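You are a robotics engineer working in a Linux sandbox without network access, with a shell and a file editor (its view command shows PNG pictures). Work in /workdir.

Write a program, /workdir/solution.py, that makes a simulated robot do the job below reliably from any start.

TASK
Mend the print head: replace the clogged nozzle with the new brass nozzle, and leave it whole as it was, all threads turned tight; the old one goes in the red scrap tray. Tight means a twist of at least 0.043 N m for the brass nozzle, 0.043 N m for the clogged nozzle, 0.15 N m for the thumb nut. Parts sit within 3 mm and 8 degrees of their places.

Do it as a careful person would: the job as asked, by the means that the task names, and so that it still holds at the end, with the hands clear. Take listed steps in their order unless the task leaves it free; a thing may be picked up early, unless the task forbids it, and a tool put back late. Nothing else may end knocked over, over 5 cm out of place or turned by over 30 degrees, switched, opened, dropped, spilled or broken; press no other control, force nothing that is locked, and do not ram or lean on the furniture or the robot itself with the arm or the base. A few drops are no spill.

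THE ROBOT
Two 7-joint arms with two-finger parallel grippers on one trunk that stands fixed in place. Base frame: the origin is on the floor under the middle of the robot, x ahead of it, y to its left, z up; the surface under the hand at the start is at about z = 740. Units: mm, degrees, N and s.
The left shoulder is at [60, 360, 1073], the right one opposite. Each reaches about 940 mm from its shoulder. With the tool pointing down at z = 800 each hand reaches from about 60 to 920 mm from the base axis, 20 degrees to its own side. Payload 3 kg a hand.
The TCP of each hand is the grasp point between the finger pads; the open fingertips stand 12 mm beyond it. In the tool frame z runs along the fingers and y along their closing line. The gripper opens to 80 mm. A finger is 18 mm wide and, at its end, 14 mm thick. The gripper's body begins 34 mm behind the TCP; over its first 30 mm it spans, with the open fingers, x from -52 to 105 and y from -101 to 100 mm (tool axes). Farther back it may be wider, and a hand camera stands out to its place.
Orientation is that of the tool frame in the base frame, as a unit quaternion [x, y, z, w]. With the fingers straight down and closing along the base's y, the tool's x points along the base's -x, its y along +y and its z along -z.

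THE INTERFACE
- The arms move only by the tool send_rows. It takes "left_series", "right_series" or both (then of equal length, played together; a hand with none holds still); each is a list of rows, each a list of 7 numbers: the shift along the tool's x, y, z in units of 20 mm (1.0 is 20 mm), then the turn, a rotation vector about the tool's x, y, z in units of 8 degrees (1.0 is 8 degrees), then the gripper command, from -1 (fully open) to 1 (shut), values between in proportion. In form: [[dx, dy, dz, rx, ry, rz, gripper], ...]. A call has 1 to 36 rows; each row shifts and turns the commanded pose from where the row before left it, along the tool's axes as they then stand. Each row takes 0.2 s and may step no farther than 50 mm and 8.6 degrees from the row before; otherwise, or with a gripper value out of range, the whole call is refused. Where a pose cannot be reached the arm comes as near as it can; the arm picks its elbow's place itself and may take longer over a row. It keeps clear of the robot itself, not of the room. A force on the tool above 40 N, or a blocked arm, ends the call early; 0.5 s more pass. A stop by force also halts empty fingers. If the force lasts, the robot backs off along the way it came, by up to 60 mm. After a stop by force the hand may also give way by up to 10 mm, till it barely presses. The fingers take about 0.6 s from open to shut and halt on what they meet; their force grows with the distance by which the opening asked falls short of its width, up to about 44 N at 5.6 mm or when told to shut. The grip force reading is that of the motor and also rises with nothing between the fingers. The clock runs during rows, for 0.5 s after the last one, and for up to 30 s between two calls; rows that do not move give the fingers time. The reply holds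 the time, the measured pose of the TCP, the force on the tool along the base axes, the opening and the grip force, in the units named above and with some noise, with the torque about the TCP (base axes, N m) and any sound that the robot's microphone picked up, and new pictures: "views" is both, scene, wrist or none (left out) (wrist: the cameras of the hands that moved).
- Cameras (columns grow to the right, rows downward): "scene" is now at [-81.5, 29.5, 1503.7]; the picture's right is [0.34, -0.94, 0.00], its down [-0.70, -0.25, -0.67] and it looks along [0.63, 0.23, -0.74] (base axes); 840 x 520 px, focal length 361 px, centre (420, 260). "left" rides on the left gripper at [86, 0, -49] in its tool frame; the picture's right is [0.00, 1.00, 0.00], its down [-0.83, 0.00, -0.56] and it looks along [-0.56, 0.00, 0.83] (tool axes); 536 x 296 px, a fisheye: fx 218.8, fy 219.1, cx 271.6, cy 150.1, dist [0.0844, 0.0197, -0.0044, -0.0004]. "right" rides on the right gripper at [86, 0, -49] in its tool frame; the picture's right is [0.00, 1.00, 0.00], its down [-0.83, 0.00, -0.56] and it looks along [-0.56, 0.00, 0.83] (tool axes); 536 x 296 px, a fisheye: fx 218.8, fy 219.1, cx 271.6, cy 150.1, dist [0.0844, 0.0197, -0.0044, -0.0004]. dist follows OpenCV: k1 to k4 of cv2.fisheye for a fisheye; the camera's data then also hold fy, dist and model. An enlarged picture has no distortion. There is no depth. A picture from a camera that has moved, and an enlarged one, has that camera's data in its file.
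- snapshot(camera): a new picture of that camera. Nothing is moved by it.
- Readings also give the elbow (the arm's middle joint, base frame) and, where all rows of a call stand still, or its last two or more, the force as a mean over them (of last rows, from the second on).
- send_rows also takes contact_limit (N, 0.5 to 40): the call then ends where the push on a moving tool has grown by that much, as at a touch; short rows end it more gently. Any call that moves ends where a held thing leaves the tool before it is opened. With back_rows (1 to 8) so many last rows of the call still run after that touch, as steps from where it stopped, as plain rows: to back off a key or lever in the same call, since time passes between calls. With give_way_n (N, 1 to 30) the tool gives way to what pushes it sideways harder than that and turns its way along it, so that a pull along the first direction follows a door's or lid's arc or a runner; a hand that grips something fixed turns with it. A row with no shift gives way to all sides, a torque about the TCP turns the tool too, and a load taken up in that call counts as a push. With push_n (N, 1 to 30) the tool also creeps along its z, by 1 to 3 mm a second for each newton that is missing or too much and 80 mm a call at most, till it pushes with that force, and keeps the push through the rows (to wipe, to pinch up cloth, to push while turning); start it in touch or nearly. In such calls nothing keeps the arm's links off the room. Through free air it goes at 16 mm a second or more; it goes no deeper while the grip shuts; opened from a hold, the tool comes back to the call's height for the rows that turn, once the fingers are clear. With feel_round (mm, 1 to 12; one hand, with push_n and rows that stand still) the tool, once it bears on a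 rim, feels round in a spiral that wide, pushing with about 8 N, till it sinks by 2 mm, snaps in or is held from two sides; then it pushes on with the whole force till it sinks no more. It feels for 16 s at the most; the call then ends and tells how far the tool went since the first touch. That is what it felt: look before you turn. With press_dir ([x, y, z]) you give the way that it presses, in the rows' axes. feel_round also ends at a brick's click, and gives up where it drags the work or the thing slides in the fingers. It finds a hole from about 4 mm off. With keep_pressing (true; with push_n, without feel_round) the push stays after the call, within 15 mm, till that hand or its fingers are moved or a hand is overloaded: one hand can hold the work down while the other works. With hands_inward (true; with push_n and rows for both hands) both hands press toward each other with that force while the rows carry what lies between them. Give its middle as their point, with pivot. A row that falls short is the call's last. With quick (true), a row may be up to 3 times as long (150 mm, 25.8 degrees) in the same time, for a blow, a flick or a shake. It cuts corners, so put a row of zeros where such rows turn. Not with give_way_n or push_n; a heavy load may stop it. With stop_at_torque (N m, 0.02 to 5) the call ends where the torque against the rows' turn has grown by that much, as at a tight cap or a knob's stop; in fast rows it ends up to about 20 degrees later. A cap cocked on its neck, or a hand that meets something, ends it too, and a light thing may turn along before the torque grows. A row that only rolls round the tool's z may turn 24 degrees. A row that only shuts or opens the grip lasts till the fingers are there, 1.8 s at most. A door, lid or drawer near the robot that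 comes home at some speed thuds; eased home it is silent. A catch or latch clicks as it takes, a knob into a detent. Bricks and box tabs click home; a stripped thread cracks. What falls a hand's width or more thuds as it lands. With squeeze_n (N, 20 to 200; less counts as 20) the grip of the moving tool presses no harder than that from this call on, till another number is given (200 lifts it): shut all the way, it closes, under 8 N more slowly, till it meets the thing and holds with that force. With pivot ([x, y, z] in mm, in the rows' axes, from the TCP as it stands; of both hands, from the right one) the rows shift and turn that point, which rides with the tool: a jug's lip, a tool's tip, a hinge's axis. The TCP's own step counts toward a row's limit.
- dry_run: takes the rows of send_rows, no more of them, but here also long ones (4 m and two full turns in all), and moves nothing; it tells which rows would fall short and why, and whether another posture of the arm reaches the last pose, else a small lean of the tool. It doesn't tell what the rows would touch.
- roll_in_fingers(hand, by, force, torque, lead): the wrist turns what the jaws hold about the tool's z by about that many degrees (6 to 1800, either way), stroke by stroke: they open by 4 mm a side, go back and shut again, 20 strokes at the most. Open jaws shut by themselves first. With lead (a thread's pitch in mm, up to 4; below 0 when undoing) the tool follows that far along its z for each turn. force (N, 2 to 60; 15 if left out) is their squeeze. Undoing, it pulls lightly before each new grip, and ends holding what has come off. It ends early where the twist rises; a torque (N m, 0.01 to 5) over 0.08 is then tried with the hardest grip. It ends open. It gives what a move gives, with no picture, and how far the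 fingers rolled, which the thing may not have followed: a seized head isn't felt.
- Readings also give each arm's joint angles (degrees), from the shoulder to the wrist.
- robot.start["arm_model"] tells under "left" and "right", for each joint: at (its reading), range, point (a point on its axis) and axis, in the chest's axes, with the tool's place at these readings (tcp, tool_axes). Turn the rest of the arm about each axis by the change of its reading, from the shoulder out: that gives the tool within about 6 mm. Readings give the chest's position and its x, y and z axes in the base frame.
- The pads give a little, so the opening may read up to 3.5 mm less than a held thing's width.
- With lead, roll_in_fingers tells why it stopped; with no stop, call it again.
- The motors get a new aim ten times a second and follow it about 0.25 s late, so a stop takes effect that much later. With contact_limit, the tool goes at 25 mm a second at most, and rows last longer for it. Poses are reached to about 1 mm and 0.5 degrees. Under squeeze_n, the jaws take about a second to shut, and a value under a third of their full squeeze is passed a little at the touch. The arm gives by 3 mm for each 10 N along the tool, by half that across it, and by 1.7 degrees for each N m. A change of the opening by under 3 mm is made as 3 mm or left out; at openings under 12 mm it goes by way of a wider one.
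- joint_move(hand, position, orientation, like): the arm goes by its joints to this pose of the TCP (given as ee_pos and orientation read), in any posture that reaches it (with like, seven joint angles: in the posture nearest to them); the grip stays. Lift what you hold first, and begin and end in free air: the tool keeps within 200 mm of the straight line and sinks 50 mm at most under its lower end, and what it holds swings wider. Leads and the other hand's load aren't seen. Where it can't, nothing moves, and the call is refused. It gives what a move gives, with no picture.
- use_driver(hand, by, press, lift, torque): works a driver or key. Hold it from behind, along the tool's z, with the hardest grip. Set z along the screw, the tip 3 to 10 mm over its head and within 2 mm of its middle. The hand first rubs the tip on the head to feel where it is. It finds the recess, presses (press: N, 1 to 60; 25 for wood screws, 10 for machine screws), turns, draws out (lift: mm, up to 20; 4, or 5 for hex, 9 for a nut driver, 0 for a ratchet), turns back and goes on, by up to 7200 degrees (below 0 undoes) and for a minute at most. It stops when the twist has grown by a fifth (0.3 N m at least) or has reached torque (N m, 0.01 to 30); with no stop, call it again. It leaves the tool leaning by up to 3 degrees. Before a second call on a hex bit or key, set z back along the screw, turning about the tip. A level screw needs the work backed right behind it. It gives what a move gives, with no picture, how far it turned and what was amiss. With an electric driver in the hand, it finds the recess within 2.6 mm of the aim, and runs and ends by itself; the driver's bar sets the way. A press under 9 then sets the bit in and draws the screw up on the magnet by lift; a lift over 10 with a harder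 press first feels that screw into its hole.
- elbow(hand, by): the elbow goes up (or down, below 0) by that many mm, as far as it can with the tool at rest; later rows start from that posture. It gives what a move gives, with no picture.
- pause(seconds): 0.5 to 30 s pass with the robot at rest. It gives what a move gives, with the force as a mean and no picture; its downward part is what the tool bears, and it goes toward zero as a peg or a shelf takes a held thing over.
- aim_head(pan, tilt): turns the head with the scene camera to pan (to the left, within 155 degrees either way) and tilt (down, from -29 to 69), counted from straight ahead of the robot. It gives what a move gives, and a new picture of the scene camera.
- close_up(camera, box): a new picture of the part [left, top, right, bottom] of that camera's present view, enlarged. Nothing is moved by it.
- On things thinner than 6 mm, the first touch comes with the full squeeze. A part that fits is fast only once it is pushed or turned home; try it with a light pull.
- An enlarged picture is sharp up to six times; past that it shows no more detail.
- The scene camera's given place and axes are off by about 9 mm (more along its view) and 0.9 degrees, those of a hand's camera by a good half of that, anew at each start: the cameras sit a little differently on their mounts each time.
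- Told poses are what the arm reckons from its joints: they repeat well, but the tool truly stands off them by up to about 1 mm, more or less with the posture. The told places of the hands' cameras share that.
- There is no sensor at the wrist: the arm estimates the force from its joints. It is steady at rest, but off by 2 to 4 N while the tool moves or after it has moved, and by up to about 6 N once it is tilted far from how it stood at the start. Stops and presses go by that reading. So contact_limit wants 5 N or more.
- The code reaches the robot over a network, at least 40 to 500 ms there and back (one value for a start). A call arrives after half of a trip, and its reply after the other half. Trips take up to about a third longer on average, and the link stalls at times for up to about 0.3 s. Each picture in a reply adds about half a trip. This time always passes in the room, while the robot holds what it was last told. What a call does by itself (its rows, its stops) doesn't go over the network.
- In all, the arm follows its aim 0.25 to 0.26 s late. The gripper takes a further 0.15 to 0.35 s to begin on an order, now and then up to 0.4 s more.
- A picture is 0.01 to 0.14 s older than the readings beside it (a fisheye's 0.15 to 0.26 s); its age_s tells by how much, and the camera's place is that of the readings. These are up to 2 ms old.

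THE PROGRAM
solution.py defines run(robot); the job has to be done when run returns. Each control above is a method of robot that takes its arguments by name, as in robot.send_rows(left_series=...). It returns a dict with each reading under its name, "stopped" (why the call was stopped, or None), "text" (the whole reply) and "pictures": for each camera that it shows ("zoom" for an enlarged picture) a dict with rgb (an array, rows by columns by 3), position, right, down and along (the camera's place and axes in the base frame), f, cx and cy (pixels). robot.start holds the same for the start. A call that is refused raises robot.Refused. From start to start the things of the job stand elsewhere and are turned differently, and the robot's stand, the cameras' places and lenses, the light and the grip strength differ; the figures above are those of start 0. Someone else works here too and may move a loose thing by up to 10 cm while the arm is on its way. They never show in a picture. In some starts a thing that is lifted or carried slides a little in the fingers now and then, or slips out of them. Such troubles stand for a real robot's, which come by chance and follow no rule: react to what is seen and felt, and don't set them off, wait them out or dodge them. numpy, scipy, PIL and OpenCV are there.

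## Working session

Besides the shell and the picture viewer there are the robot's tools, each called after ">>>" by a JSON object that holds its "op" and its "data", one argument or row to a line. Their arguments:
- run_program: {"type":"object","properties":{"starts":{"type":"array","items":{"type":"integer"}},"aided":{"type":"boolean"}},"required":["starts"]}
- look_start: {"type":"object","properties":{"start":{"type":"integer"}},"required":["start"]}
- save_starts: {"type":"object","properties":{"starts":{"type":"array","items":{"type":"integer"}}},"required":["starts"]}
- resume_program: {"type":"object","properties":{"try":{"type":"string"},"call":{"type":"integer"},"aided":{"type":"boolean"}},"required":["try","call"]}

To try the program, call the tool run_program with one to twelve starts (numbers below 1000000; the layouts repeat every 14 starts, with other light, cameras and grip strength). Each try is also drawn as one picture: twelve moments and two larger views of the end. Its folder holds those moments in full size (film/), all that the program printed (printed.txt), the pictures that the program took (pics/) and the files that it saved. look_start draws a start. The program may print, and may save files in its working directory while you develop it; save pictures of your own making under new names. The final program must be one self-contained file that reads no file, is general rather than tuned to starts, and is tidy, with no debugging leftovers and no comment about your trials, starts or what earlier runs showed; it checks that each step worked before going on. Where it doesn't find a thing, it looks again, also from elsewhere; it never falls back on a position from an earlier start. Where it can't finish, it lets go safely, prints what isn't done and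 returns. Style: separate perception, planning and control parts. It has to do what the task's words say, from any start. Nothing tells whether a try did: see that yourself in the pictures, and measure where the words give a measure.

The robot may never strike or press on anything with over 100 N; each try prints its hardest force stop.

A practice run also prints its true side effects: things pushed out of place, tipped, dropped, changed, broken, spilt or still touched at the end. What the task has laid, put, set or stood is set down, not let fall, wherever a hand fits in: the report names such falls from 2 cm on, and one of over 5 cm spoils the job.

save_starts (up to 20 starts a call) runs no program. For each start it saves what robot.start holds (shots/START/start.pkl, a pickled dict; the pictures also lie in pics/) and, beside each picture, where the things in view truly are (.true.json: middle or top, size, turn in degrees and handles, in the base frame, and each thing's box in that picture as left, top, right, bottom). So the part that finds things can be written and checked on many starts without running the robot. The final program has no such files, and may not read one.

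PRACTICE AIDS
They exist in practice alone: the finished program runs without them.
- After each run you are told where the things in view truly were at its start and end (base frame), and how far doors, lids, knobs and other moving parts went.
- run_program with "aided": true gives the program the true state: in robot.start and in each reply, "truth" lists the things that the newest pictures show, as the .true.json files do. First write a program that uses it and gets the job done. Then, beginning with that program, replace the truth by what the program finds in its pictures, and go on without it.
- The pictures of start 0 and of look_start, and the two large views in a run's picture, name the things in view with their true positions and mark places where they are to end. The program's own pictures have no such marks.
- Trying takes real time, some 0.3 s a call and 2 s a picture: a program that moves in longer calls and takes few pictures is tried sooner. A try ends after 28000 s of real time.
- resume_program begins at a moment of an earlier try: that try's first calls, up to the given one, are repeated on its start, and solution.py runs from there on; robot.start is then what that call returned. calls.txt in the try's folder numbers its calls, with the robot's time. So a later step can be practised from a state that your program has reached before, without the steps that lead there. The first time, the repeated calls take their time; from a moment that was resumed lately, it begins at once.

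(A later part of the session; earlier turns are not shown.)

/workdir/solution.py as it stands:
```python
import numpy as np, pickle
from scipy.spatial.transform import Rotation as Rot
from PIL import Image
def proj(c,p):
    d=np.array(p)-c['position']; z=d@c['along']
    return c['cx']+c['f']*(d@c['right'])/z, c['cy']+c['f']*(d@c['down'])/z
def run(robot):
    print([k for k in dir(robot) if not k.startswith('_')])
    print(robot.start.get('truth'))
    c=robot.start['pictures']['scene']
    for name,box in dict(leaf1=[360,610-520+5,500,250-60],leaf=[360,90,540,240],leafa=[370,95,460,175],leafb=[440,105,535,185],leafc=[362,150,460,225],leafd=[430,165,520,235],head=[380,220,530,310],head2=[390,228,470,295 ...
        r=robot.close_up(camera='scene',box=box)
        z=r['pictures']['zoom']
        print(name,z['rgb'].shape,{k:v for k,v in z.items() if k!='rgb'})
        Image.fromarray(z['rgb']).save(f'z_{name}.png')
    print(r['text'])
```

>>> {"op": "run_program", "data": {
  "starts": [6],
  "aided": true
}}

```text
start 6: the program ran to its end; ended at 4 s after 9 calls; force stops 0; side effects: none; picture: runs/002_start6/film.png
truly, at the start (base frame, mm): fan duct middle [680.0, 3.0, 846.0], turned -90.0 degrees; brass nozzle middle [614.0, -118.0, 746.0], turned -22.0 degrees; silicone sock middle [680.0, 0.0, 840.0], turned -90.0 degrees; thumb nut middle [680.0, 48.0, 852.0], turned -90.0 degrees; red scrap tray top [638.0, 150.0, 744.0], turned 29.0 degrees; red scrap tray middle [638.0, 150.0, 751.0], turned 29.0 degrees
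truly, at the end (base frame, mm): fan duct middle [680.0, 3.0, 846.0], turned -90.0 degrees; brass nozzle middle [614.0, -118.0, 746.0], turned -22.0 degrees; silicone sock middle [680.0, 0.0, 840.0], turned -90.0 degrees; thumb nut middle [680.0, 48.0, 852.0], turned -90.0 degrees; red scrap tray top [638.0, 150.0, 744.0], turned 29.0 degrees; red scrap tray middle [638.0, 150.0, 751.0], turned 29.0 degrees
], 'yaw': 29.0}, {'name': 'red scrap tray', 'centre': [638.0, 150.0, 751.0], 'size': [120.0, 90.0, 22.0], 'yaw': 29.0, 'tilt': 0, 'foot_top_z': [740.0, 762.0]}]
leaf1 (520, 840, 3) {'position': array([ -72.9,    3.3, 1509.3]), 'right': array([ 0.0368, -0.9993,  0.    ]), 'down': array([-0.6961, -0.0256, -0.7175]), 'along': array([ 0.717 ,  0.0264, -0.6965]), 'f': 2330.8, 'cx': 365.3, 'cy': 903.2, 'age_s': 0.111}
leaf (520, 840, 3) {'position': array([ -72.9,    3.3, 1509.3]), 'right': array([ 0.0368, -0.9993,  0.    ]), 'down': array([-0.6961, -0.0256, -0.7175]), 'along': array([ 0.717 ,  0.0264, -0.6965]), 'f': 1476.2, 'cx': 316.0, 'cy': 589.3, 'age_s': 0.089}
leafa (520, 840, 3) {'position': array([ -72.9,    3.3, 1509.3]), 'right': array([ 0.0368, -0.9993,  0.    ]), 'down': array([-0.6961, -0.0256, -0.7175]), 'along': array([ 0.717 ,  0.0264, -0.6965]), 'f': 2767.9, 'cx': 452.5, 'cy': 1072.5, 'age_s': 0.094}
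leafb (520, 840, 3) {'position': array([ -72.9,    3.3, 1509.3]), 'right': array([ 0.0368, -0.9993,  0.    ]), 'down': array([-0.6961, -0.0256, -0.7175]), 'along': array([ 0.717 ,  0.0264, -0.6965]), 'f': 2767.9, 'cx': -18.8, 'cy': 1007.5, 'age_s': 0.102}
leafc (520, 840, 3) {'position': array([ -72.9,    3.3, 1509.3]), 'right': array([ 0.0368, -0.9993,  0.    ]), 'down': array([-0.6961, -0.0256, -0.7175]), 'along': array([ 0.717 ,  0.0264, -0.6965]), 'f': 2952.4, 'cx': 482.4, 'cy': 762.7, 'age_s': 0.11}
leafd (520, 840, 3) {'position': array([ -72.9,    3.3, 1509.3]), 'right': array([ 0.0368, -0.9993,  0.    ]), 'down': array([-0.6961, -0.0256, -0.7175]), 'along': array([ 0.717 ,  0.0264, -0.6965]), 'f': 3163.3, 'cx': 11.4, 'cy': 705.7, 'age_s': 0.099}
head (520, 840, 3) {'position': array([ -72.9,    3.3, 1509.3]), 'right': array([ 0.0368, -0.9993,  0.    ]), 'down': array([-0.6961, -0.0256, -0.7175]), 'along': array([ 0.717 ,  0.0264, -0.6965]), 'f': 2384.6, 'cx': 224.0, 'cy': 232.0, 'age_s': 0.11}
head2 (520, 840, 3) {'position': array([ -72.9,    3.3, 1509.3]), 'right': array([ 0.0368, -0.9993,  0.    ]), 'down': array([-0.6961, -0.0256, -0.7175]), 'along': array([ 0.717 ,  0.0264, -0.6965]), 'f': 3304.9, 'cx': 342.4, 'cy': 248.4, 'age_s': 0.085}
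holder (520, 840, 3) {'position': array([ -72.9,    3.3, 1509.3]), 'right': array([ 0.0368, -0.9993,  0.    ]), 'down': array([-0.6961, -0.0256, -0.7175]), 'along': array([ 0.717 ,  0.0264, -0.6965]), 'f': 4026.0, 'cx': -289.1, 'cy': 47.3, 'age_s': 0.103}
9.46 times; it has an f, cx and cy of its own
```

```bash
cd /workdir; ls -R runs/002_start6; cat runs/002_start6/calls.txt; head -c 1500 runs/002_start6/printed.txt
```

```text
runs/002_start6:
calls.txt
film
film.png
pics
printed.txt
solution.py
z_head.png
z_head2.png
z_holder.png
z_leaf.png
z_leaf1.png
z_leafa.png
z_leafb.png
z_leafc.png
z_leafd.png

runs/002_start6/film:
00_0s.png
01_0s.png
02_0s.png
03_0s.png
04_0s.png
05_0s.png
06_4s.png
07_4s.png
08_4s.png
09_4s.png
10_4s.png
11_4s.png

runs/002_start6/pics:
000_left.json
000_left.png
000_right.json
000_right.png
000_scene.json
000_scene.png
001_zoom.json
001_zoom.png
002_zoom.json
002_zoom.png
003_zoom.json
003_zoom.png
004_zoom.json
004_zoom.png
005_zoom.json
005_zoom.png
006_zoom.json
006_zoom.png
007_zoom.json
007_zoom.png
008_zoom.json
008_zoom.png
009_zoom.json
009_zoom.png
1 0.1 s close_up
2 0.5 s close_up
3 1.0 s close_up
4 1.4 s close_up
5 1.9 s close_up
6 2.4 s close_up
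7 2.8 s close_up
8 3.2 s close_up
9 3.7 s close_up
['Refused', 'start']
[{'name': 'fan duct', 'centre': [680.0, 3.0, 846.0], 'size': [110.0, 50.0, 16.0], 'yaw': -90.0, 'tilt': 0, 'foot_top_z': [838.0, 855.0]}, {'name': 'brass nozzle', 'centre': [614.0, -118.0, 746.0], 'size': [13.0, 13.0, 37.0], 'yaw': -22.0, 'tilt': 90, 'foot_top_z': [740.0, 753.0]}, {'name': 'silicone sock', 'centre': [680.0, 0.0, 840.0], 'size': [22.0, 22.0, 24.0], 'yaw': -90.0, 'tilt': 0, 'foot_top_z': [828.0, 852.0]}, {'name': 'thumb nut', 'centre': [680.0, 48.0, 852.0], 'size': [26.0, 26.0, 17.0], 'yaw': -90.0, 'tilt': 0, 'foot_top_z': [844.0, 861.0]}, {'name': 'red scrap tray', 'top': [638.0, 150.0, 744.0], 'size': [110.0, 80.0], 'yaw': 29.0}, {'name': 'red scrap tray', 'centre': [638.0, 150.0, 751.0], 'size': [120.0, 90.0, 22.0], 'yaw': 29.0, 'tilt': 0, 'foot_top_z': [740.0, 762.0]}]
leaf1 (520, 840, 3) {'position': array([ -72.9,    3.3, 1509.3]), 'right': array([ 0.0368, -0.9993,  0.    ]), 'down': array([-0.6961, -0.0256, -0.7175]), 'along': array([ 0.717 ,  0.0264, -0.6965]), 'f': 2330.8, 'cx': 365.3, 'cy': 903.2, 'age_s': 0.111}
leaf (520, 840, 3) {'position': array([ -72.9,    3.3, 1509.3]), 'right': array([ 0.0368, -0.9993,  0.    ]), 'down': array([-0.6961, -0.0256, -0.7175]), 'along': array([ 0.717 ,  0.0264, -0.6965]), 'f': 1476.2, 'cx': 316.0, 'cy': 589.3, 'age_s': 0.089}
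leafa (520, 840, 3) {'position': array([ -72.9,    3.3, 1509.3]), 'right': array([ 0.0368, -0.9993,  0.    ]), 'down': array([-0.6961, -0.0256, -0.7175]), 'along': array([
```

View /workdir/runs/002_start6/film.png

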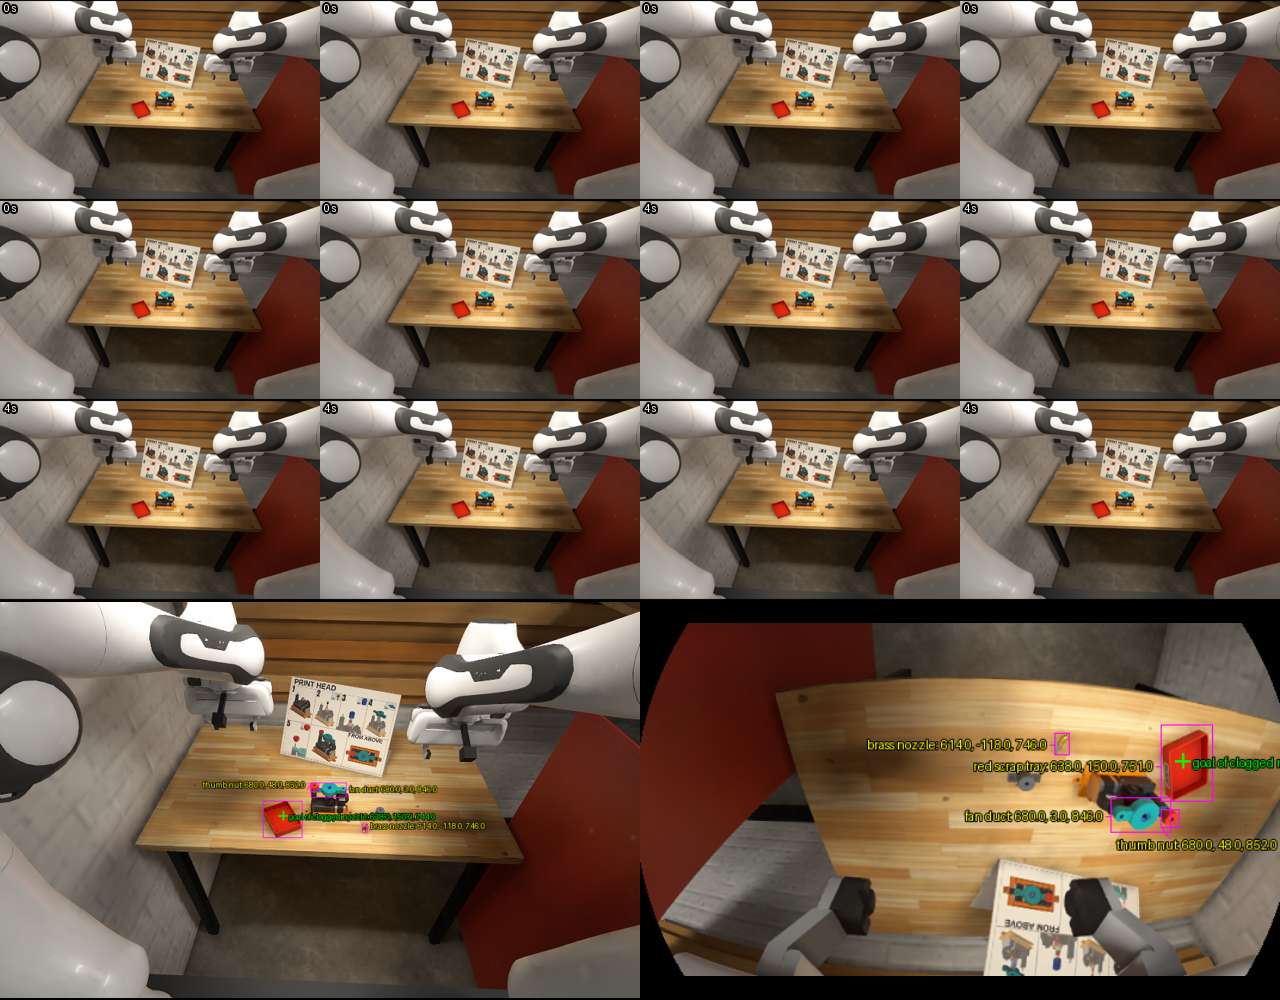

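View /workdir/runs/002_start6/z_leafa.png

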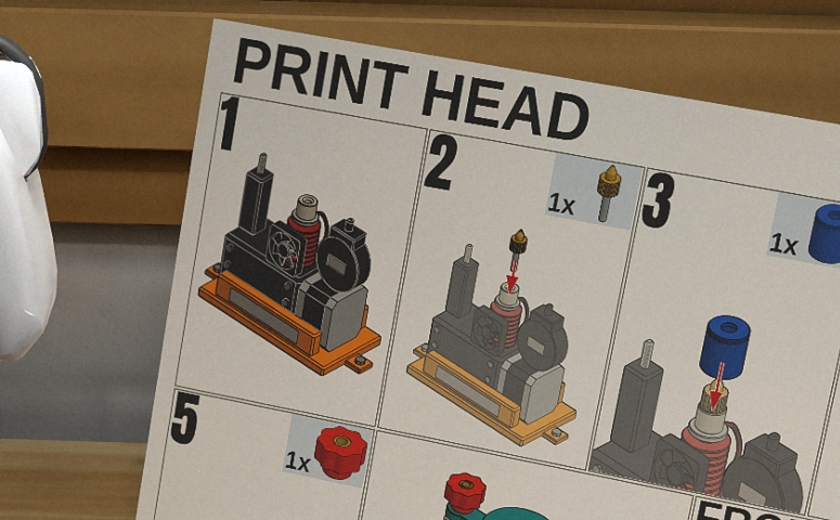

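View /workdir/runs/002_start6/z_leafb.png

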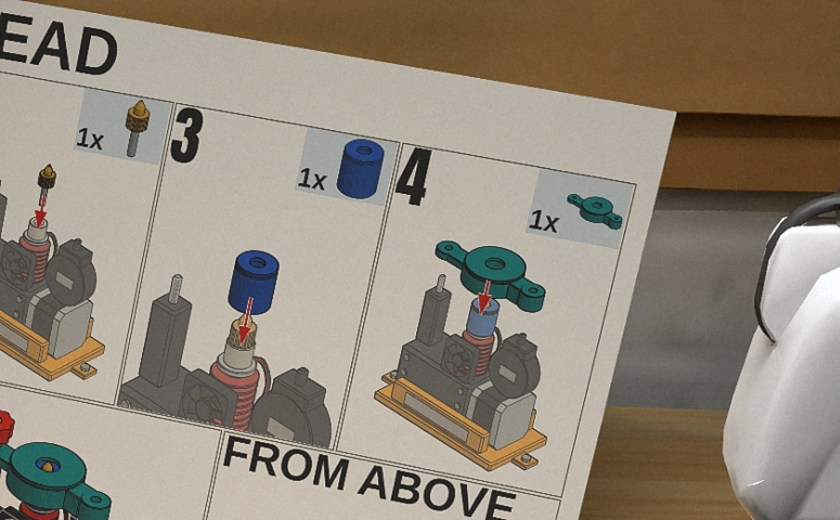

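View /workdir/runs/002_start6/z_leafc.png

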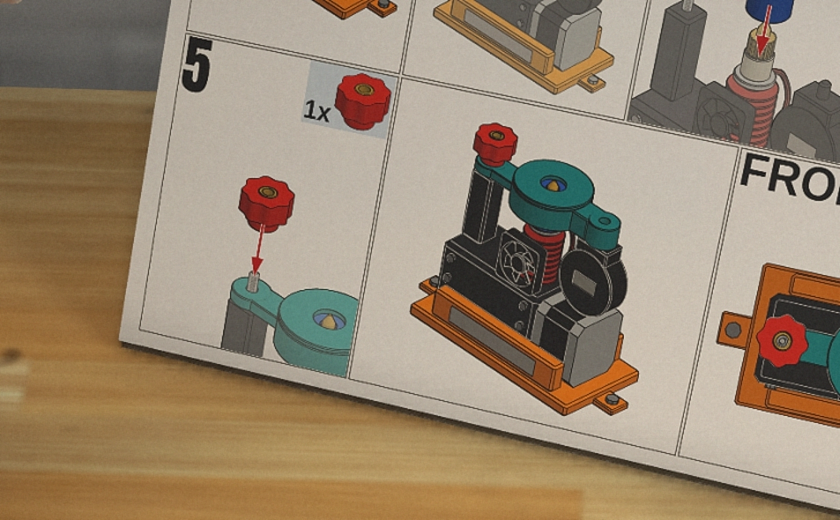

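View /workdir/runs/002_start6/z_head.png

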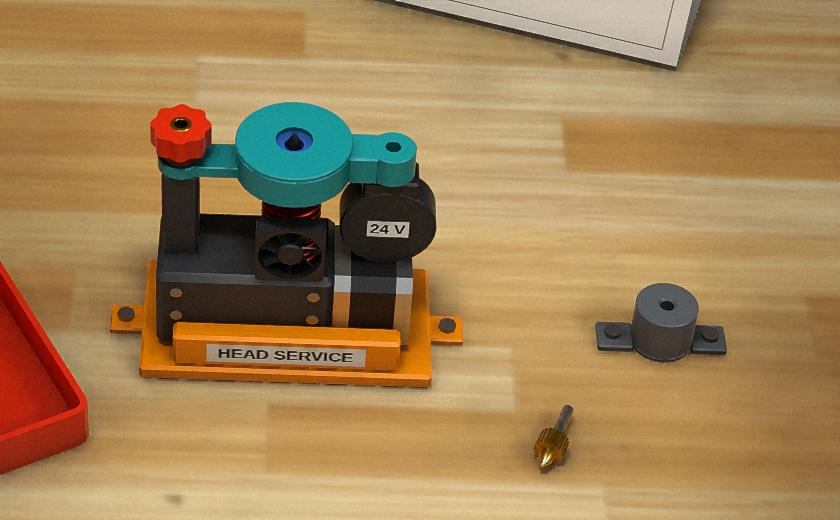

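```bash
mkdir -p /workdir/dev; cd /workdir; cat > dev/base.py <<'EOF'
import numpy as np, pickle, time
from scipy.spatial.transform import Rotation as Rot
from PIL import Image
import cv2
np.set_printoptions(precision=2,suppress=True,linewidth=160)
def down(yaw):
    return Rot.from_euler('z',yaw,degrees=True)*Rot.from_quat([0,1,0,0])
class Arm:
    def __init__(s,robot,side):
        s.r=robot; s.side=side; s.last=robot.start; s.g=-1.0 if robot.start[side+'_gripper_width']>79 else 1.0
    @property
    def p(s): return np.array(s.last[s.side+'_ee_pos'])
    @property
    def R(s): return Rot.from_quat(s.last[s.side+'_orientation'])
    def rows(s,p,R,step=40,turn=8,p0=None,R0=None):
        p0=s.p if p0 is None else p0; R0=s.R if R0 is None else R0
        rv=(R0.inv()*R).as_rotvec()
        n=max(1,int(np.ceil(np.linalg.norm(p-p0)/step)),int(np.ceil(np.degrees(np.linalg.norm(rv))/turn)))
        out=[]
        for i in range(n):
            Ri=R0*Rot.from_rotvec(rv*i/n)
            out.append([*(Ri.inv().apply((p-p0)/n)/20),*(np.degrees(rv)/n/8),s.g])
        return [[float(v) for v in r] for r in out]
    def send(s,rows,**k):
        s.last=s.r.send_rows(**{s.side+'_series':rows},**k); return s.last
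    def go(s,p,R=None,step=40,turn=8,**k):
        p=np.array(p,float); R=s.R if R is None else R
        rows=s.rows(p,R,step,turn)
        for i in range(0,len(rows),36): r=s.send(rows[i:i+36],**k)
        print('go',p,'->',s.p,'err',s.p-p,np.degrees((R.inv()*s.R).as_rotvec()),'F',r[s.side+'_contact_force'],'t',r['time'],r['stopped'])
        return r
    def grip(s,w,**k):
        s.g=1-w/40; r=s.send([[0,0,0,0,0,0,s.g]],**k)
        print('grip',w,r[s.side+'_gripper_width'],r[s.side+'_grip_force'],s.p,r[s.side+'_contact_force'],r['time']); return r
    def cam(s):
        return s.r.snapshot(camera=s.side)['pictures'][s.side]
def proj(c,p):
    d=np.array(p,float)-c['position']; x,y,z=d@c['right'],d@c['down'],d@c['along']
    if c.get('model')=='fisheye':
        r=np.hypot(x,y); th=np.arctan2(r,z); k=c['dist']; t=th*(1+k[0]*th**2+k[1]*th**4+k[2]*th**6+k[3]*th**8)
        return np.array([c['cx']+c['f']*t*x/r,c['cy']+c['fy']*t*y/r])
    return np.array([c['cx']+c['f']*x/z,c['cy']+c['f']*y/z])
def zoom(robot,camname,c,p,k=6,name=None):
    u,v=proj(c,p); H,W=c['rgb'].shape[:2]; w,h=W/k/2,H/k/2
    u=min(max(u,w),W-w); v=min(max(v,h),H-h)
    r=robot.close_up(camera=camname,box=[float(u-w),float(v-h),float(u+w),float(v+h)])
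    z=r['pictures']['zoom']
    if name:
        Image.fromarray(z['rgb']).save(name+'.png'); pickle.dump(z,open(name+'.pkl','wb'))
    return z
def truth(r,name):
    for t in r.get('truth',[]):
        if t['name']==name and 'centre' in t: return t
EOF
cat > dev/e1.py <<'EOF'
def run(robot):
    a=Arm(robot,'right'); b=Arm(robot,'left')
    b.go([500,400,1100])
    H=np.array([680,0,850.])
    r=a.go(H+[0,0,80],down(0),views='both'); print(r['text'])
    c=r['pictures']['right']; sc=r['pictures']['scene']
    a.go(H+[0,0,80],down(0))
    a.go(H+[0,0,80],down(0))
    for k in (2,4):
        z=zoom(robot,'right',c,H,k,f'h{k}'); print({k:v for k,v in z.items() if k!='rgb'},z['rgb'].shape)
    print({k:v for k,v in c.items() if k!='rgb'})
    zoom(robot,'scene',sc,a.p+[0,0,30],4,'hand')
    a.grip(0)
    c=a.cam()
    z=zoom(robot,'right',c,a.p,3,'fing0');print({k:v for k,v in z.items() if k!='rgb'},z['rgb'].shape)
    a.grip(30)
    z=zoom(robot,'right',c,a.p,3,'fing30')
    a.go(H+[0,0,60],down(90))
    c=a.cam()
    zoom(robot,'right',c,H,2,'h90')
    zoom(robot,'scene',sc,a.p+[0,0,30],4,'hand90')
    a.go(H+[0,-60,100],down(0))
    a.go([680,-150,830],down(0))
    c=a.cam()
    zoom(robot,'right',c,[680,-150,755],4,'holder')
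    a.go([614,-118,830],down(68))
    c=a.cam()
    zoom(robot,'right',c,[614,-118,746],4,'noz')
EOF
cat dev/base.py dev/e1.py > solution.py
```

```text
(no output)
```

>>> {"op": "run_program", "data": {
  "starts": [6],
  "aided": true
}}

```text
start 6: the program ran to its end; ended at 23 s after 23 calls; force stops 0; side effects: none; picture: runs/003_start6/film.png
truly, at the start (base frame, mm): fan duct middle [680.0, 3.0, 846.0], turned -90.0 degrees; brass nozzle middle [614.0, -118.0, 746.0], turned -22.0 degrees; silicone sock middle [680.0, 0.0, 840.0], turned -90.0 degrees; thumb nut middle [680.0, 48.0, 852.0], turned -90.0 degrees; red scrap tray top [638.0, 150.0, 744.0], turned 29.0 degrees; red scrap tray middle [638.0, 150.0, 751.0], turned 29.0 degrees
truly, at the end (base frame, mm): fan duct middle [680.0, 3.0, 846.0], turned -90.0 degrees; brass nozzle middle [614.0, -118.0, 746.0], turned -22.0 degrees; silicone sock middle [680.0, 0.0, 840.0], turned -90.0 degrees; thumb nut middle [680.0, 48.0, 852.0], turned -90.0 degrees; red scrap tray top [638.0, 150.0, 744.0], turned 29.0 degrees; red scrap tray middle [638.0, 150.0, 751.0], turned 29.0 degrees; leaflet middle [1028.0, -26.0, 873.0], turned -108.0 degrees
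t_force: [1.0, -0.5, -1.7]
left_wrist_torque: [0.03, 0.13, -0.07]
left_gripper_width: 80.0
left_grip_force: 0.0
left_joint angles: [0.2, -19.7, -5.0, 135.2, -1.9, 64.5, -3.7]
left_elbow: [31.0, 367.0, 1398.1]
right_ee_pos: [679.7, -0.5, 930.7]
right_orientation: [0.001, 1.0, -0.001, 0.0]
right_contact_force: [0.1, -1.3, 0.4]
right_wrist_torque: [0.1, -0.08, -0.01]
right_gripper_width: 80.0
right_grip_force: 0.1
right_joint angles: [21.7, 38.5, 10.9, 83.9, -8.0, 58.4, 34.6]
right_elbow: [295.8, -249.0, 1270.0]
right joints allow a turn about the tool's z of: [90.0, -260.0]
chest position: [-0.2, -0.2, 1073.1]
chest axes: [[1.0, 0.0001, 0.0002], [-0.0001, 1.0, 0.0002], [-0.0002, -0.0002, 1.0]]
head pan, tilt: [2.1, 44.2]
go [680.   0. 930.] -> [680.4   0.7 929.8] err [ 0.4  0.7 -0.2] [-0.11 -0.11  0.11] F [0.5, -1.0, 0.2] t 5.0 None
go [680.   0. 930.] -> [679.6   0.3 929.6] err [-0.4  0.3 -0.4] [ 0.   -0.11 -0.46] F [0.5, -0.7, -0.1] t 5.8 None
{'position': array([594.5,  -0.5, 977.8]), 'right': array([-0.01,  1.  ,  0.  ]), 'down': array([0.83, 0.01, 0.56]), 'along': array([ 0.56,  0.01, -0.83]), 'f': 384.4, 'cx': 266.9, 'cy': 272.6, 'age_s': 0.208} (536, 536, 3)
{'position': array([594.6,  -0.4, 977.9]), 'right': array([-0.01,  1.  ,  0.  ]), 'down': array([0.83, 0.01, 0.56]), 'along': array([ 0.56,  0.01, -0.83]), 'f': 847.8, 'cx': 266.2, 'cy': 277.1, 'age_s': 0.209} (536, 536, 3)
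{'position': array([594.5,  -0.1, 978.8]), 'right': array([ 0.,  1., -0.]), 'down': array([ 0.83, -0.  ,  0.56]), 'along': array([ 0.56, -0.  , -0.83]), 'f': 218.8, 'cx': 271.6, 'cy': 150.1, 'fy': 219.1, 'dist': array([ 0.08,  0.02, -0.  , -0.  ]), 'model': 'fisheye', 'age_s': 0.215}
grip 0 0.0 35.2 [679.6   0.3 929.6] [0.5, -0.7, 0.0] 8.5
{'position': array([594.5,  -0.3, 977.9]), 'right': array([-0.01,  1.  ,  0.  ]), 'down': array([0.83, 0.01, 0.56]), 'along': array([ 0.56,  0.01, -0.83]), 'f': 558.8, 'cx': 268.9, 'cy': -11.9, 'age_s': 0.204} (536, 536, 3)
grip 30 29.9 0.1 [679.6   0.3 929.6] [0.5, -0.8, 0.0] 10.2
go [680.   0. 910.] -> [679.7  -0.3 910.4] err [-0.3 -0.3  0.4] [-0.49  0.16 -0.08] F [0.4, -1.0, 0.9] t 13.5 None
go [680. -60. 950.] -> [679.6 -60.2 950.4] err [-0.4 -0.2  0.4] [ 0.   -0.34  0.57] F [1.0, -0.3, 0.2] t 17.3 None
go [ 680. -150.  830.] -> [ 680.  -148.5  829.8] err [ 0.   1.5 -0.2] [-0.34  0.   -0.23] F [0.6, -0.2, 0.5] t 19.4 None
go [ 614. -118.  830.] -> [ 613.9 -118.3  830. ] err [-0.1 -0.3  0. ] [0.28 0.19 0.17] F [1.5, -1.3, 0.6] t 22.3 None
```

```bash
cd /workdir; cat > dev/mont.py <<'EOF'
import sys, cv2, numpy as np
def mont(files,out,cols=3,h=536):
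    ims=[]
    for f in files:
        im=cv2.imread(f) if isinstance(f,str) else f
        s=h/im.shape[0]; im=cv2.resize(im,None,fx=s,fy=s,interpolation=cv2.INTER_AREA if s<1 else cv2.INTER_CUBIC)
        if isinstance(f,str): cv2.putText(im,f[-28:],(3,14),0,0.45,(255,255,0),1)
        ims.append(im)
    rows=[np.hstack(ims[i:i+cols]) for i in range(0,len(ims),cols)]
    W=max(r.shape[1] for r in rows)
    cv2.imwrite(out,np.vstack([np.pad(r,((0,0),(0,W-r.shape[1]),(0,0))) for r in rows]))
if __name__=='__main__':
    mont(sys.argv[3:],'/workdir/pics/m.png',int(sys.argv[1]),int(sys.argv[2]))
EOF
cd runs/003_start6; head -20 printed.txt; python3 ../../dev/mont.py 3 536 h2.png h4.png h90.png fing0.png fing30.png noz.png; cp ../../pics/m.png ../../pics/m1.png;  python3 ../../dev/mont.py 2 520 hand.png hand90.png holder.png pics/002_right.png; ls pics
```

```text
go [ 500.  400. 1100.] -> [ 499.5  399.7 1100.6] err [-0.5 -0.3  0.6] [ 0.11 -0.11  0.11] F [0.5, -0.3, -1.1] t 1.8 None
go [680.   0. 930.] -> [679.7  -0.5 930.7] err [-0.3 -0.5  0.7] [0.11 0.   0.11] F [0.1, -1.3, 0.4] t 4.2 None
time: 4.2
left_ee_pos: [499.5, 399.9, 1100.6]
left_orientation: [0.001, 1.0, 0.001, 0.0]
left_contact_force: [1.0, -0.5, -1.7]
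left_wrist_torque: [0.03, 0.13, -0.07]
left_gripper_width: 80.0
left_grip_force: 0.0
left_joint angles: [0.2, -19.7, -5.0, 135.2, -1.9, 64.5, -3.7]
left_elbow: [31.0, 367.0, 1398.1]
right_ee_pos: [679.7, -0.5, 930.7]
right_orientation: [0.001, 1.0, -0.001, 0.0]
right_contact_force: [0.1, -1.3, 0.4]
right_wrist_torque: [0.1, -0.08, -0.01]
right_gripper_width: 80.0
right_grip_force: 0.1
right_joint angles: [21.7, 38.5, 10.9, 83.9, -8.0, 58.4, 34.6]
right_elbow: [295.8, -249.0, 1270.0]
right joints allow a turn about the tool's z of: [90.0, -260.0]
000_left.json
000_left.png
000_right.json
000_right.png
000_scene.json
000_scene.png
002_right.json
002_right.png
002_scene.json
002_scene.png
005_zoom.json
005_zoom.png
006_zoom.json
006_zoom.png
007_zoom.json
007_zoom.png
009_right.json
009_right.png
010_zoom.json
010_zoom.png
013_zoom.json
013_zoom.png
015_right.json
015_right.png
016_zoom.json
016_zoom.png
017_zoom.json
017_zoom.png
021_right.json
021_right.png
022_zoom.json
022_zoom.png
025_right.json
025_right.png
026_zoom.json
026_zoom.png
```

View /workdir/pics/m1.png

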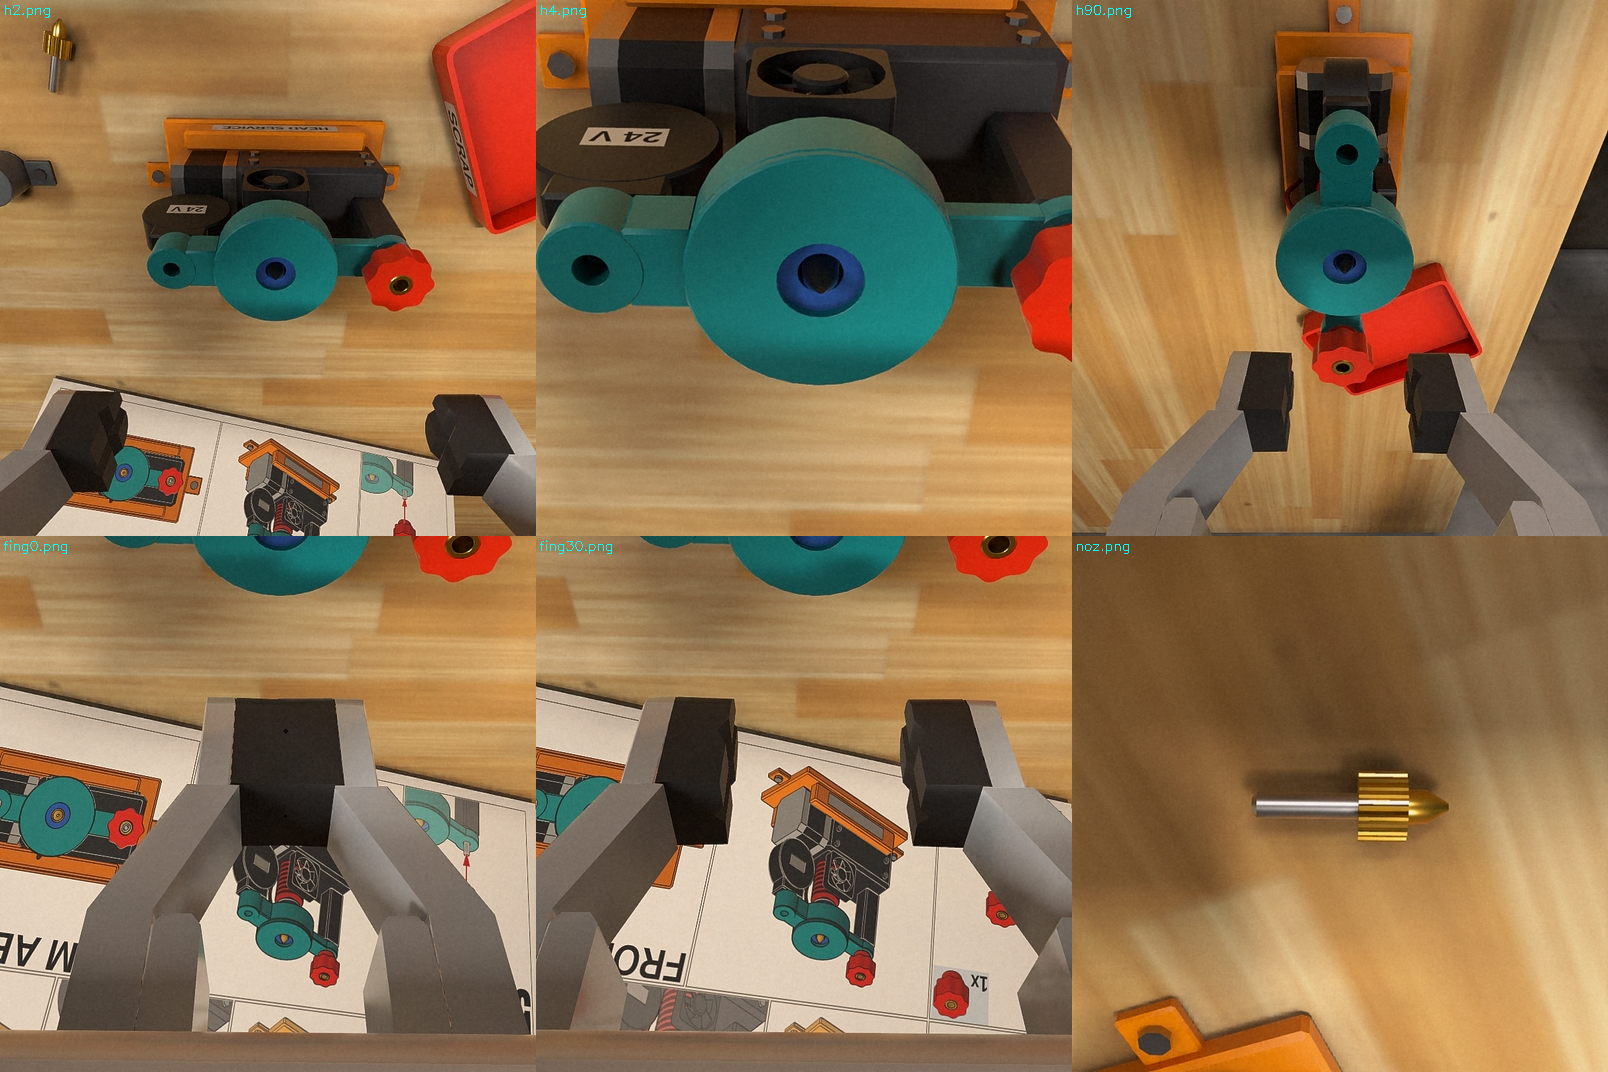

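View /workdir/pics/m.png

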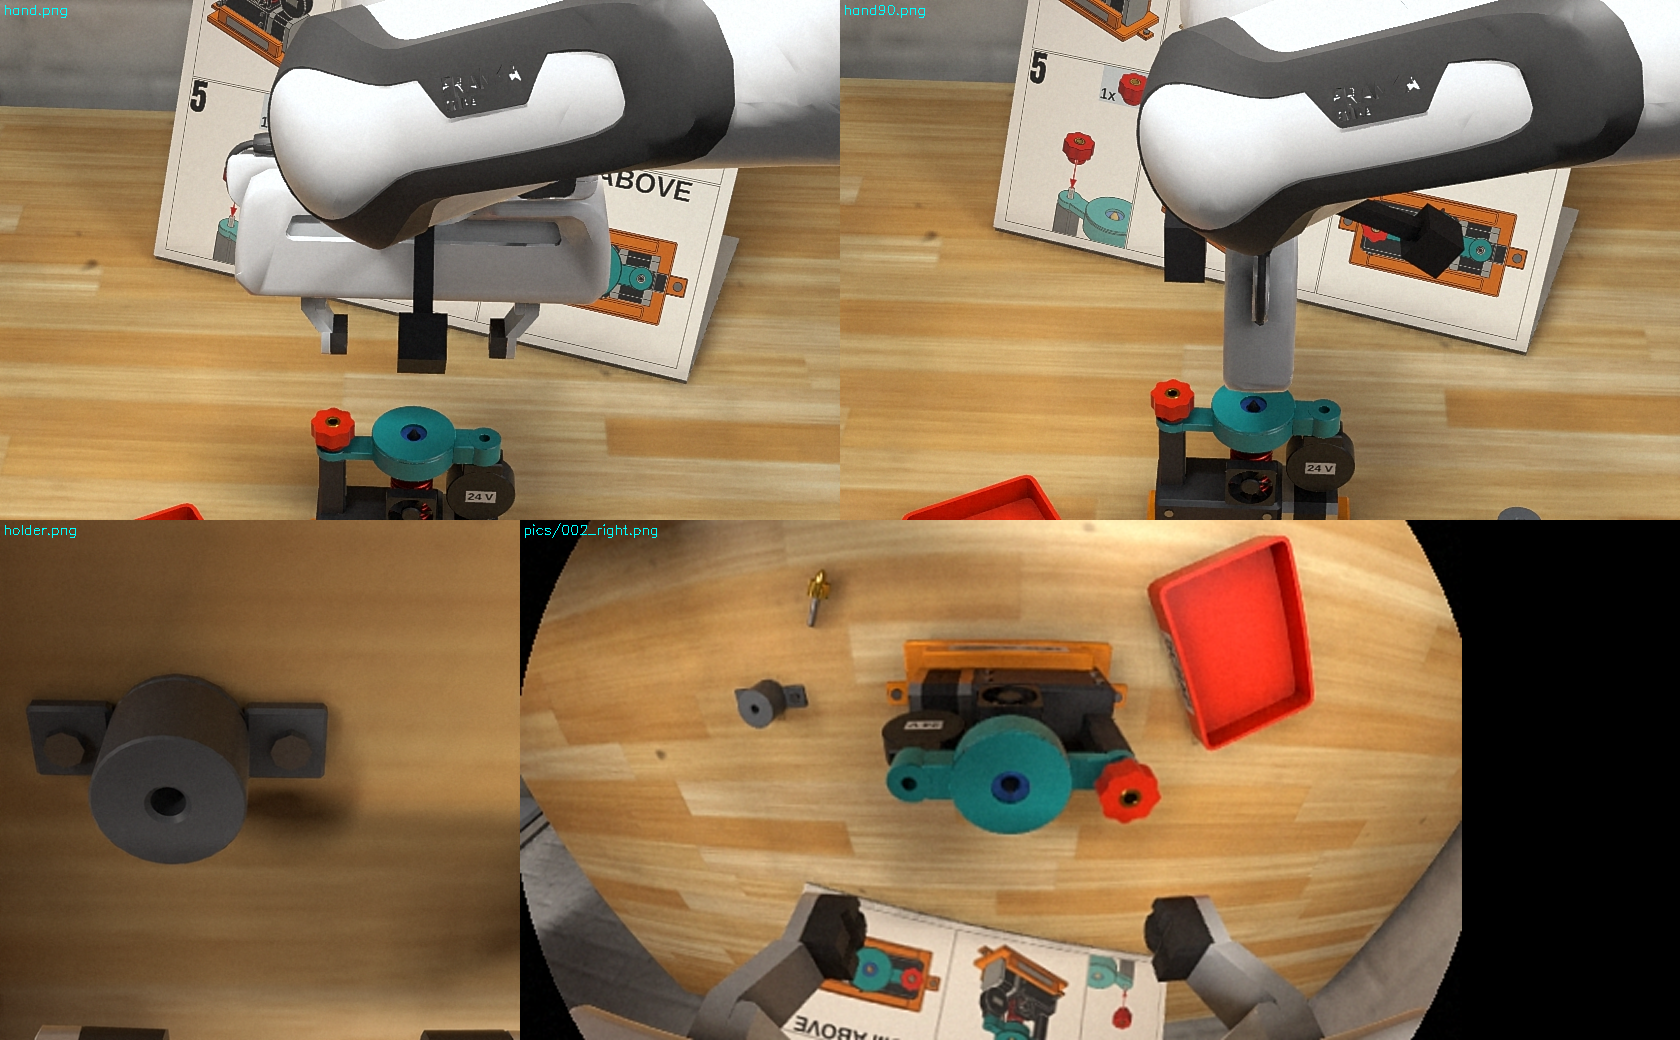

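```bash
cd /workdir; cat >> dev/base.py <<'EOF'
def lookpose(campos,target,up=(0,0,1)):
    """tool pose that puts the hand camera at campos looking at target, picture's down = world up (hand above)"""
    al=np.array(target,float)-campos; al/=np.linalg.norm(al)
    dn=np.array(up,float); dn-=al*(dn@al); dn/=np.linalg.norm(dn)
    rt=np.cross(dn,al)
    Rc=Rot.from_matrix(np.c_[rt,dn,al]); Rm=Rot.from_matrix(np.c_[[0,1,0],[-.8263,0,-.5633],[-.5633,0,.8263]])
    R=Rc*Rm.inv()
    return np.array(campos)-R.apply([86,0,-49]),R
def show(r,side,keys=('text',)):
    t=r['text'].split('\n')
    other='left' if side=='right' else 'right'
    print('\n'.join('   | '+l for l in t if not l.startswith((other,'chest','head',side+'_elbow'))))
EOF
cat > dev/e2.py <<'EOF'
def run(robot):
    a=Arm(robot,'right'); b=Arm(robot,'left')
    b.go([500,400,1100])
    H=np.array([680,0,850.])
    a.go(H+[0,0,80],down(0))
    for i in range(4):
        r=a.send([[0,0,0,0,0,0,-1]]); print(a.p,r['right_orientation'])
    for i in range(6):
        r=a.send([[0.01,0,0,0,0,0,-1]]); print('x-0.2',a.p,r['right_orientation'])
    for i in range(6):
        r=a.send([[0,0.1*(-1)**i,0,0,0,0,-1]]); print('y2',a.p,r['right_orientation'])
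    for i in range(4):
        r=a.send([[0,1*(-1)**i,0,0,0,0,-1]]); print('y20',a.p,r['right_orientation'])
        r=a.send([[0,0,0,0,0,0,-1]]); print('   ',a.p,r['right_orientation'])
    a.go([600,0,950],down(0))
    p,R=lookpose(np.array([540,0,870.]),[680,0,830]); print(p,R.as_matrix())
    a.go(p,R)
    c=a.cam()
    zoom(robot,'right',c,[680,0,810],2,'side2')
    zoom(robot,'right',c,[680,30,845],5,'side5')
    zoom(robot,'right',c,[680,-30,845],5,'side5b')
    a.go([600,0,950],down(0))
    a.go([680,48,920],down(90))
    a.grip(36)
    a.go([680,48,866],down(90),step=10,contact_limit=8)
    a.go([680,48,866],down(90))
    c=a.cam(); zoom(robot,'right',c,a.p,4,'nut0')
    r=robot.roll_in_fingers(hand='right',by=-1800,force=20,lead=-1.0); a.last=r; show(r,'right')
    print([k for k in r])
    c=a.cam(); zoom(robot,'right',c,a.p,4,'nut1')
    print(robot.snapshot(camera='right')['truth'])
EOF
cat dev/base.py dev/e2.py > solution.py
```

```text
(no output)
```

>>> {"op": "run_program", "data": {
  "starts": [6],
  "aided": true
}}

```text
start 6: the program ran to its end; ended at 105 s after 43 calls; force stops 0; side effects: none; picture: runs/004_start6/film.png
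truly, at the start (base frame, mm): fan duct middle [680.0, 3.0, 846.0], turned -90.0 degrees; brass nozzle middle [614.0, -118.0, 746.0], turned -22.0 degrees; silicone sock middle [680.0, 0.0, 840.0], turned -90.0 degrees; thumb nut middle [680.0, 48.0, 852.0], turned -90.0 degrees; red scrap tray top [638.0, 150.0, 744.0], turned 29.0 degrees; red scrap tray middle [638.0, 150.0, 751.0], turned 29.0 degrees
truly, at the end (base frame, mm): fan duct middle [680.0, 3.0, 846.0], turned -90.0 degrees; brass nozzle middle [614.0, -118.0, 746.0], turned -22.0 degrees; silicone sock middle [680.0, 0.0, 840.0], turned -90.0 degrees; thumb nut middle [680.0, 48.0, 854.0], turned 46.0 degrees; clogged nozzle middle [680.0, 0.0, 839.0], turned -90.0 degrees; red scrap tray top [638.0, 150.0, 744.0], turned 29.0 degrees; red scrap tray middle [638.0, 150.0, 751.0], turned 29.0 degrees; leaflet middle [1028.0, -26.0, 873.0], turned -108.0 degrees
ne
go [600.   0. 950.] -> [598.8   0.3 950.3] err [-1.2  0.3  0.3] [ 0.11  0.11 -0.23] F [1.0, -0.6, -0.2] t 29.0 None
go [680.  48. 920.] -> [680.9  48.1 920.4] err [0.9 0.1 0.4] [-0.08  0.24 -0.  ] F [-0.5, -1.2, -0.3] t 32.0 None
grip 36 36.2 0.0 [681.1  47.7 919.9] [0.7, -0.2, -0.4] 33.1
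go [680.  48. 866.] -> [679.2  48.8 865.8] err [-0.8  0.8 -0.2] [-0.16 -0.16  0.16] F [0.7, -1.6, 3.0] t 35.9 None
go [680.  48. 866.] -> [680.2  47.9 865.8] err [ 0.2 -0.1 -0.2] [-0.16 -0.16  0.16] F [0.4, -0.9, 3.0] t 36.7 None
   | time: 104.6
   | right_ee_pos: [680.0, 48.4, 868.8]
   | right_orientation: [0.868, 0.496, 0.003, 0.003]
   | right_contact_force: [0.5, -0.5, 0.7]
   | right_mean force: [0.46, -0.46, 0.7]
   | right_wrist_torque: [0.09, 0.05, 0.02]
   | right_gripper_width: 39.7
   | right_grip_force: 0.0
   | right_joint angles: [6.2, 56.2, 40.1, 74.7, -37.8, 62.0, -188.5]
   | fingers rolled: -870.0
   | strokes: 6
['stopped', 'text', 'time', 'left_ee_pos', 'left_orientation', 'left_contact_force', 'left_mean force', 'left_wrist_torque', 'left_gripper_width', 'left_grip_force', 'left_joint angles', 'left_elbow', 'right_ee_pos', 'right_orientation', 'right_contact_force', 'right_mean force', 'right_wrist_torque', 'right_gripper_width', 'right_grip_force', 'right_joint angles', 'right_elbow', 'chest position', 'chest axes', 'head pan, tilt', 'fingers rolled', 'strokes', 'truth', 'pictures']
[{'name': 'fan duct', 'centre': [680.0, 3.0, 846.0], 'size': [110.0, 50.0, 16.0], 'yaw': -90.0, 'tilt': 0, 'foot_top_z': [838.0, 855.0]}, {'name': 'brass nozzle', 'centre': [614.0, -118.0, 746.0], 'size': [13.0, 13.0, 37.0], 'yaw': -22.0, 'tilt': 90, 'foot_top_z': [740.0, 753.0]}, {'name': 'silicone sock', 'centre': [680.0, 0.0, 840.0], 'size': [22.0, 22.0, 24.0], 'yaw': -90.0, 'tilt': 0, 'foot_top_z': [828.0, 852.0]}, {'name': 'thumb nut', 'centre': [680.0, 48.0, 854.0], 'size': [26.0, 26.0, 17.0], 'yaw': 46.0, 'tilt': 0, 'foot_top_z': [846.0, 863.0]}, {'name': 'clogged nozzle', 'centre': [680.0, 0.0, 839.0], 'size': [13.0, 13.0, 37.0], 'yaw': -90.0, 'tilt': 0, 'foot_top_z':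 [820.0, 857.0]}, {'name': 'red scrap tray', 'top': [638.0, 150.0, 744.0], 'size': [110.0, 80.0], 'yaw': 29.0}, {'name': 'red scrap tray', 'centre': [638.0, 150.0, 751.0], 'size': [120.0, 90.0, 22.0], 'yaw': 29.0, 'tilt': 0, 'foot_top_z': [740.0, 762.0]}, {'name': 'leaflet', 'centre': [1028.0, -26.0, 873.0], 'size': [420.0, 193.0, 265.0], 'yaw': -108.0, 'tilt': 0, 'foot_top_z': [740.0, 1005.0]}]
```

```bash
cd /workdir/runs/004_start6; head -36 printed.txt; python3 ../../dev/mont.py 3 536 side2.png side5.png side5b.png nut0.png nut1.png
```

```text
go [ 500.  400. 1100.] -> [ 499.8  399.7 1100.3] err [-0.2 -0.3  0.3] [ 0.11 -0.11  0.  ] F [0.5, -0.5, -1.0] t 1.8 None
go [680.   0. 930.] -> [679.8   0.5 930.9] err [-0.2  0.5  0.9] [0.11 0.   0.11] F [0.1, -1.4, 0.5] t 4.2 None
[679.8  -0.  930.6] [0.001, 1.0, 0.001, 0.001]
[679.8  -0.  930.7] [0.001, 1.0, 0.001, 0.001]
[679.8  -0.  930.6] [0.001, 1.0, 0.001, 0.001]
[679.8  -0.  930.7] [0.001, 1.0, 0.001, 0.001]
x-0.2 [679.8  -0.  930.7] [0.001, 1.0, 0.001, 0.001]
x-0.2 [679.8  -0.  930.7] [0.001, 1.0, 0.001, 0.001]
x-0.2 [679.8  -0.  930.7] [0.001, 1.0, 0.001, 0.001]
x-0.2 [678.9   0.2 930.7] [0.001, 1.0, 0.001, 0.001]
x-0.2 [679.   -0.1 930.4] [0.001, 1.0, 0.001, 0.001]
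x-0.2 [679.    0.  930.4] [0.001, 1.0, 0.001, 0.001]
y2 [679.1   1.9 930.4] [0.001, 1.0, 0.001, 0.001]
y2 [678.8  -0.1 930.4] [0.001, 1.0, 0.001, 0.001]
y2 [678.8   2.  930.5] [0.001, 1.0, 0.001, 0.001]
y2 [679.1  -0.3 930.5] [0.001, 1.0, 0.001, 0.001]
y2 [678.8   2.  930.4] [0.001, 1.0, 0.001, 0.001]
y2 [679.   -0.1 930.4] [0.001, 1.0, 0.001, 0.001]
y20 [678.5  19.  930.4] [0.001, 1.0, 0.0, 0.001]
    [678.3  19.4 930.4] [0.001, 1.0, 0.001, 0.001]
y20 [678.4   0.1 930.9] [0.0, 1.0, 0.001, 0.001]
    [678.8  -0.1 930.6] [0.001, 1.0, 0.001, 0.001]
y20 [678.5  20.4 930.1] [0.001, 1.0, 0.001, 0.001]
    [678.4  20.  929.8] [0.001, 1.0, 0.001, 0.001]
y20 [678.5  -0.3 930.5] [0.001, 1.0, 0.001, 0.001]
    [678.5  -0.1 930.4] [0.001, 1.0, 0.001, 0.001]
go [600.   0. 950.] -> [599.7  -1.1 950.3] err [-0.3 -1.1  0.3] [-0.11 -0.23  0.11] F [1.4, -0.2, -0.5] t 24.5 None
[637.45  -0.   887.36] [[-0.77  0.    0.64]
 [ 0.    1.    0.  ]
 [-0.64  0.   -0.77]]
go [637.45  -0.   887.36] -> [638.4   0.6 887.2] err [ 0.95  0.6  -0.16] [-0.19  0.15 -0.18] F [0.3, -0.6, 1.0] t 26.1 None
go [600.   0. 950.] -> [598.8   0.3 950.3] err [-1.2  0.3  0.3] [ 0.11  0.11 -0.23] F [1.0, -0.6, -0.2] t 29.0 None
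go [680.  48. 920.] -> [680.9  48.1 920.4] err [0.9 0.1 0.4] [-0.08  0.24 -0.  ] F [-0.5, -1.2, -0.3] t 32.0 None
grip 36 36.2 0.0 [681.1  47.7 919.9] [0.7, -0.2, -0.4] 33.1
go [680.  48. 866.] -> [679.2  48.8 865.8] err [-0.8  0.8 -0.2] [-0.16 -0.16  0.16] F [0.7, -1.6, 3.0] t 35.9 None
go [680.  48. 866.] -> [680.2  47.9 865.8] err [ 0.2 -0.1 -0.2] [-0.16 -0.16  0.16] F [0.4, -0.9, 3.0] t 36.7 None
```

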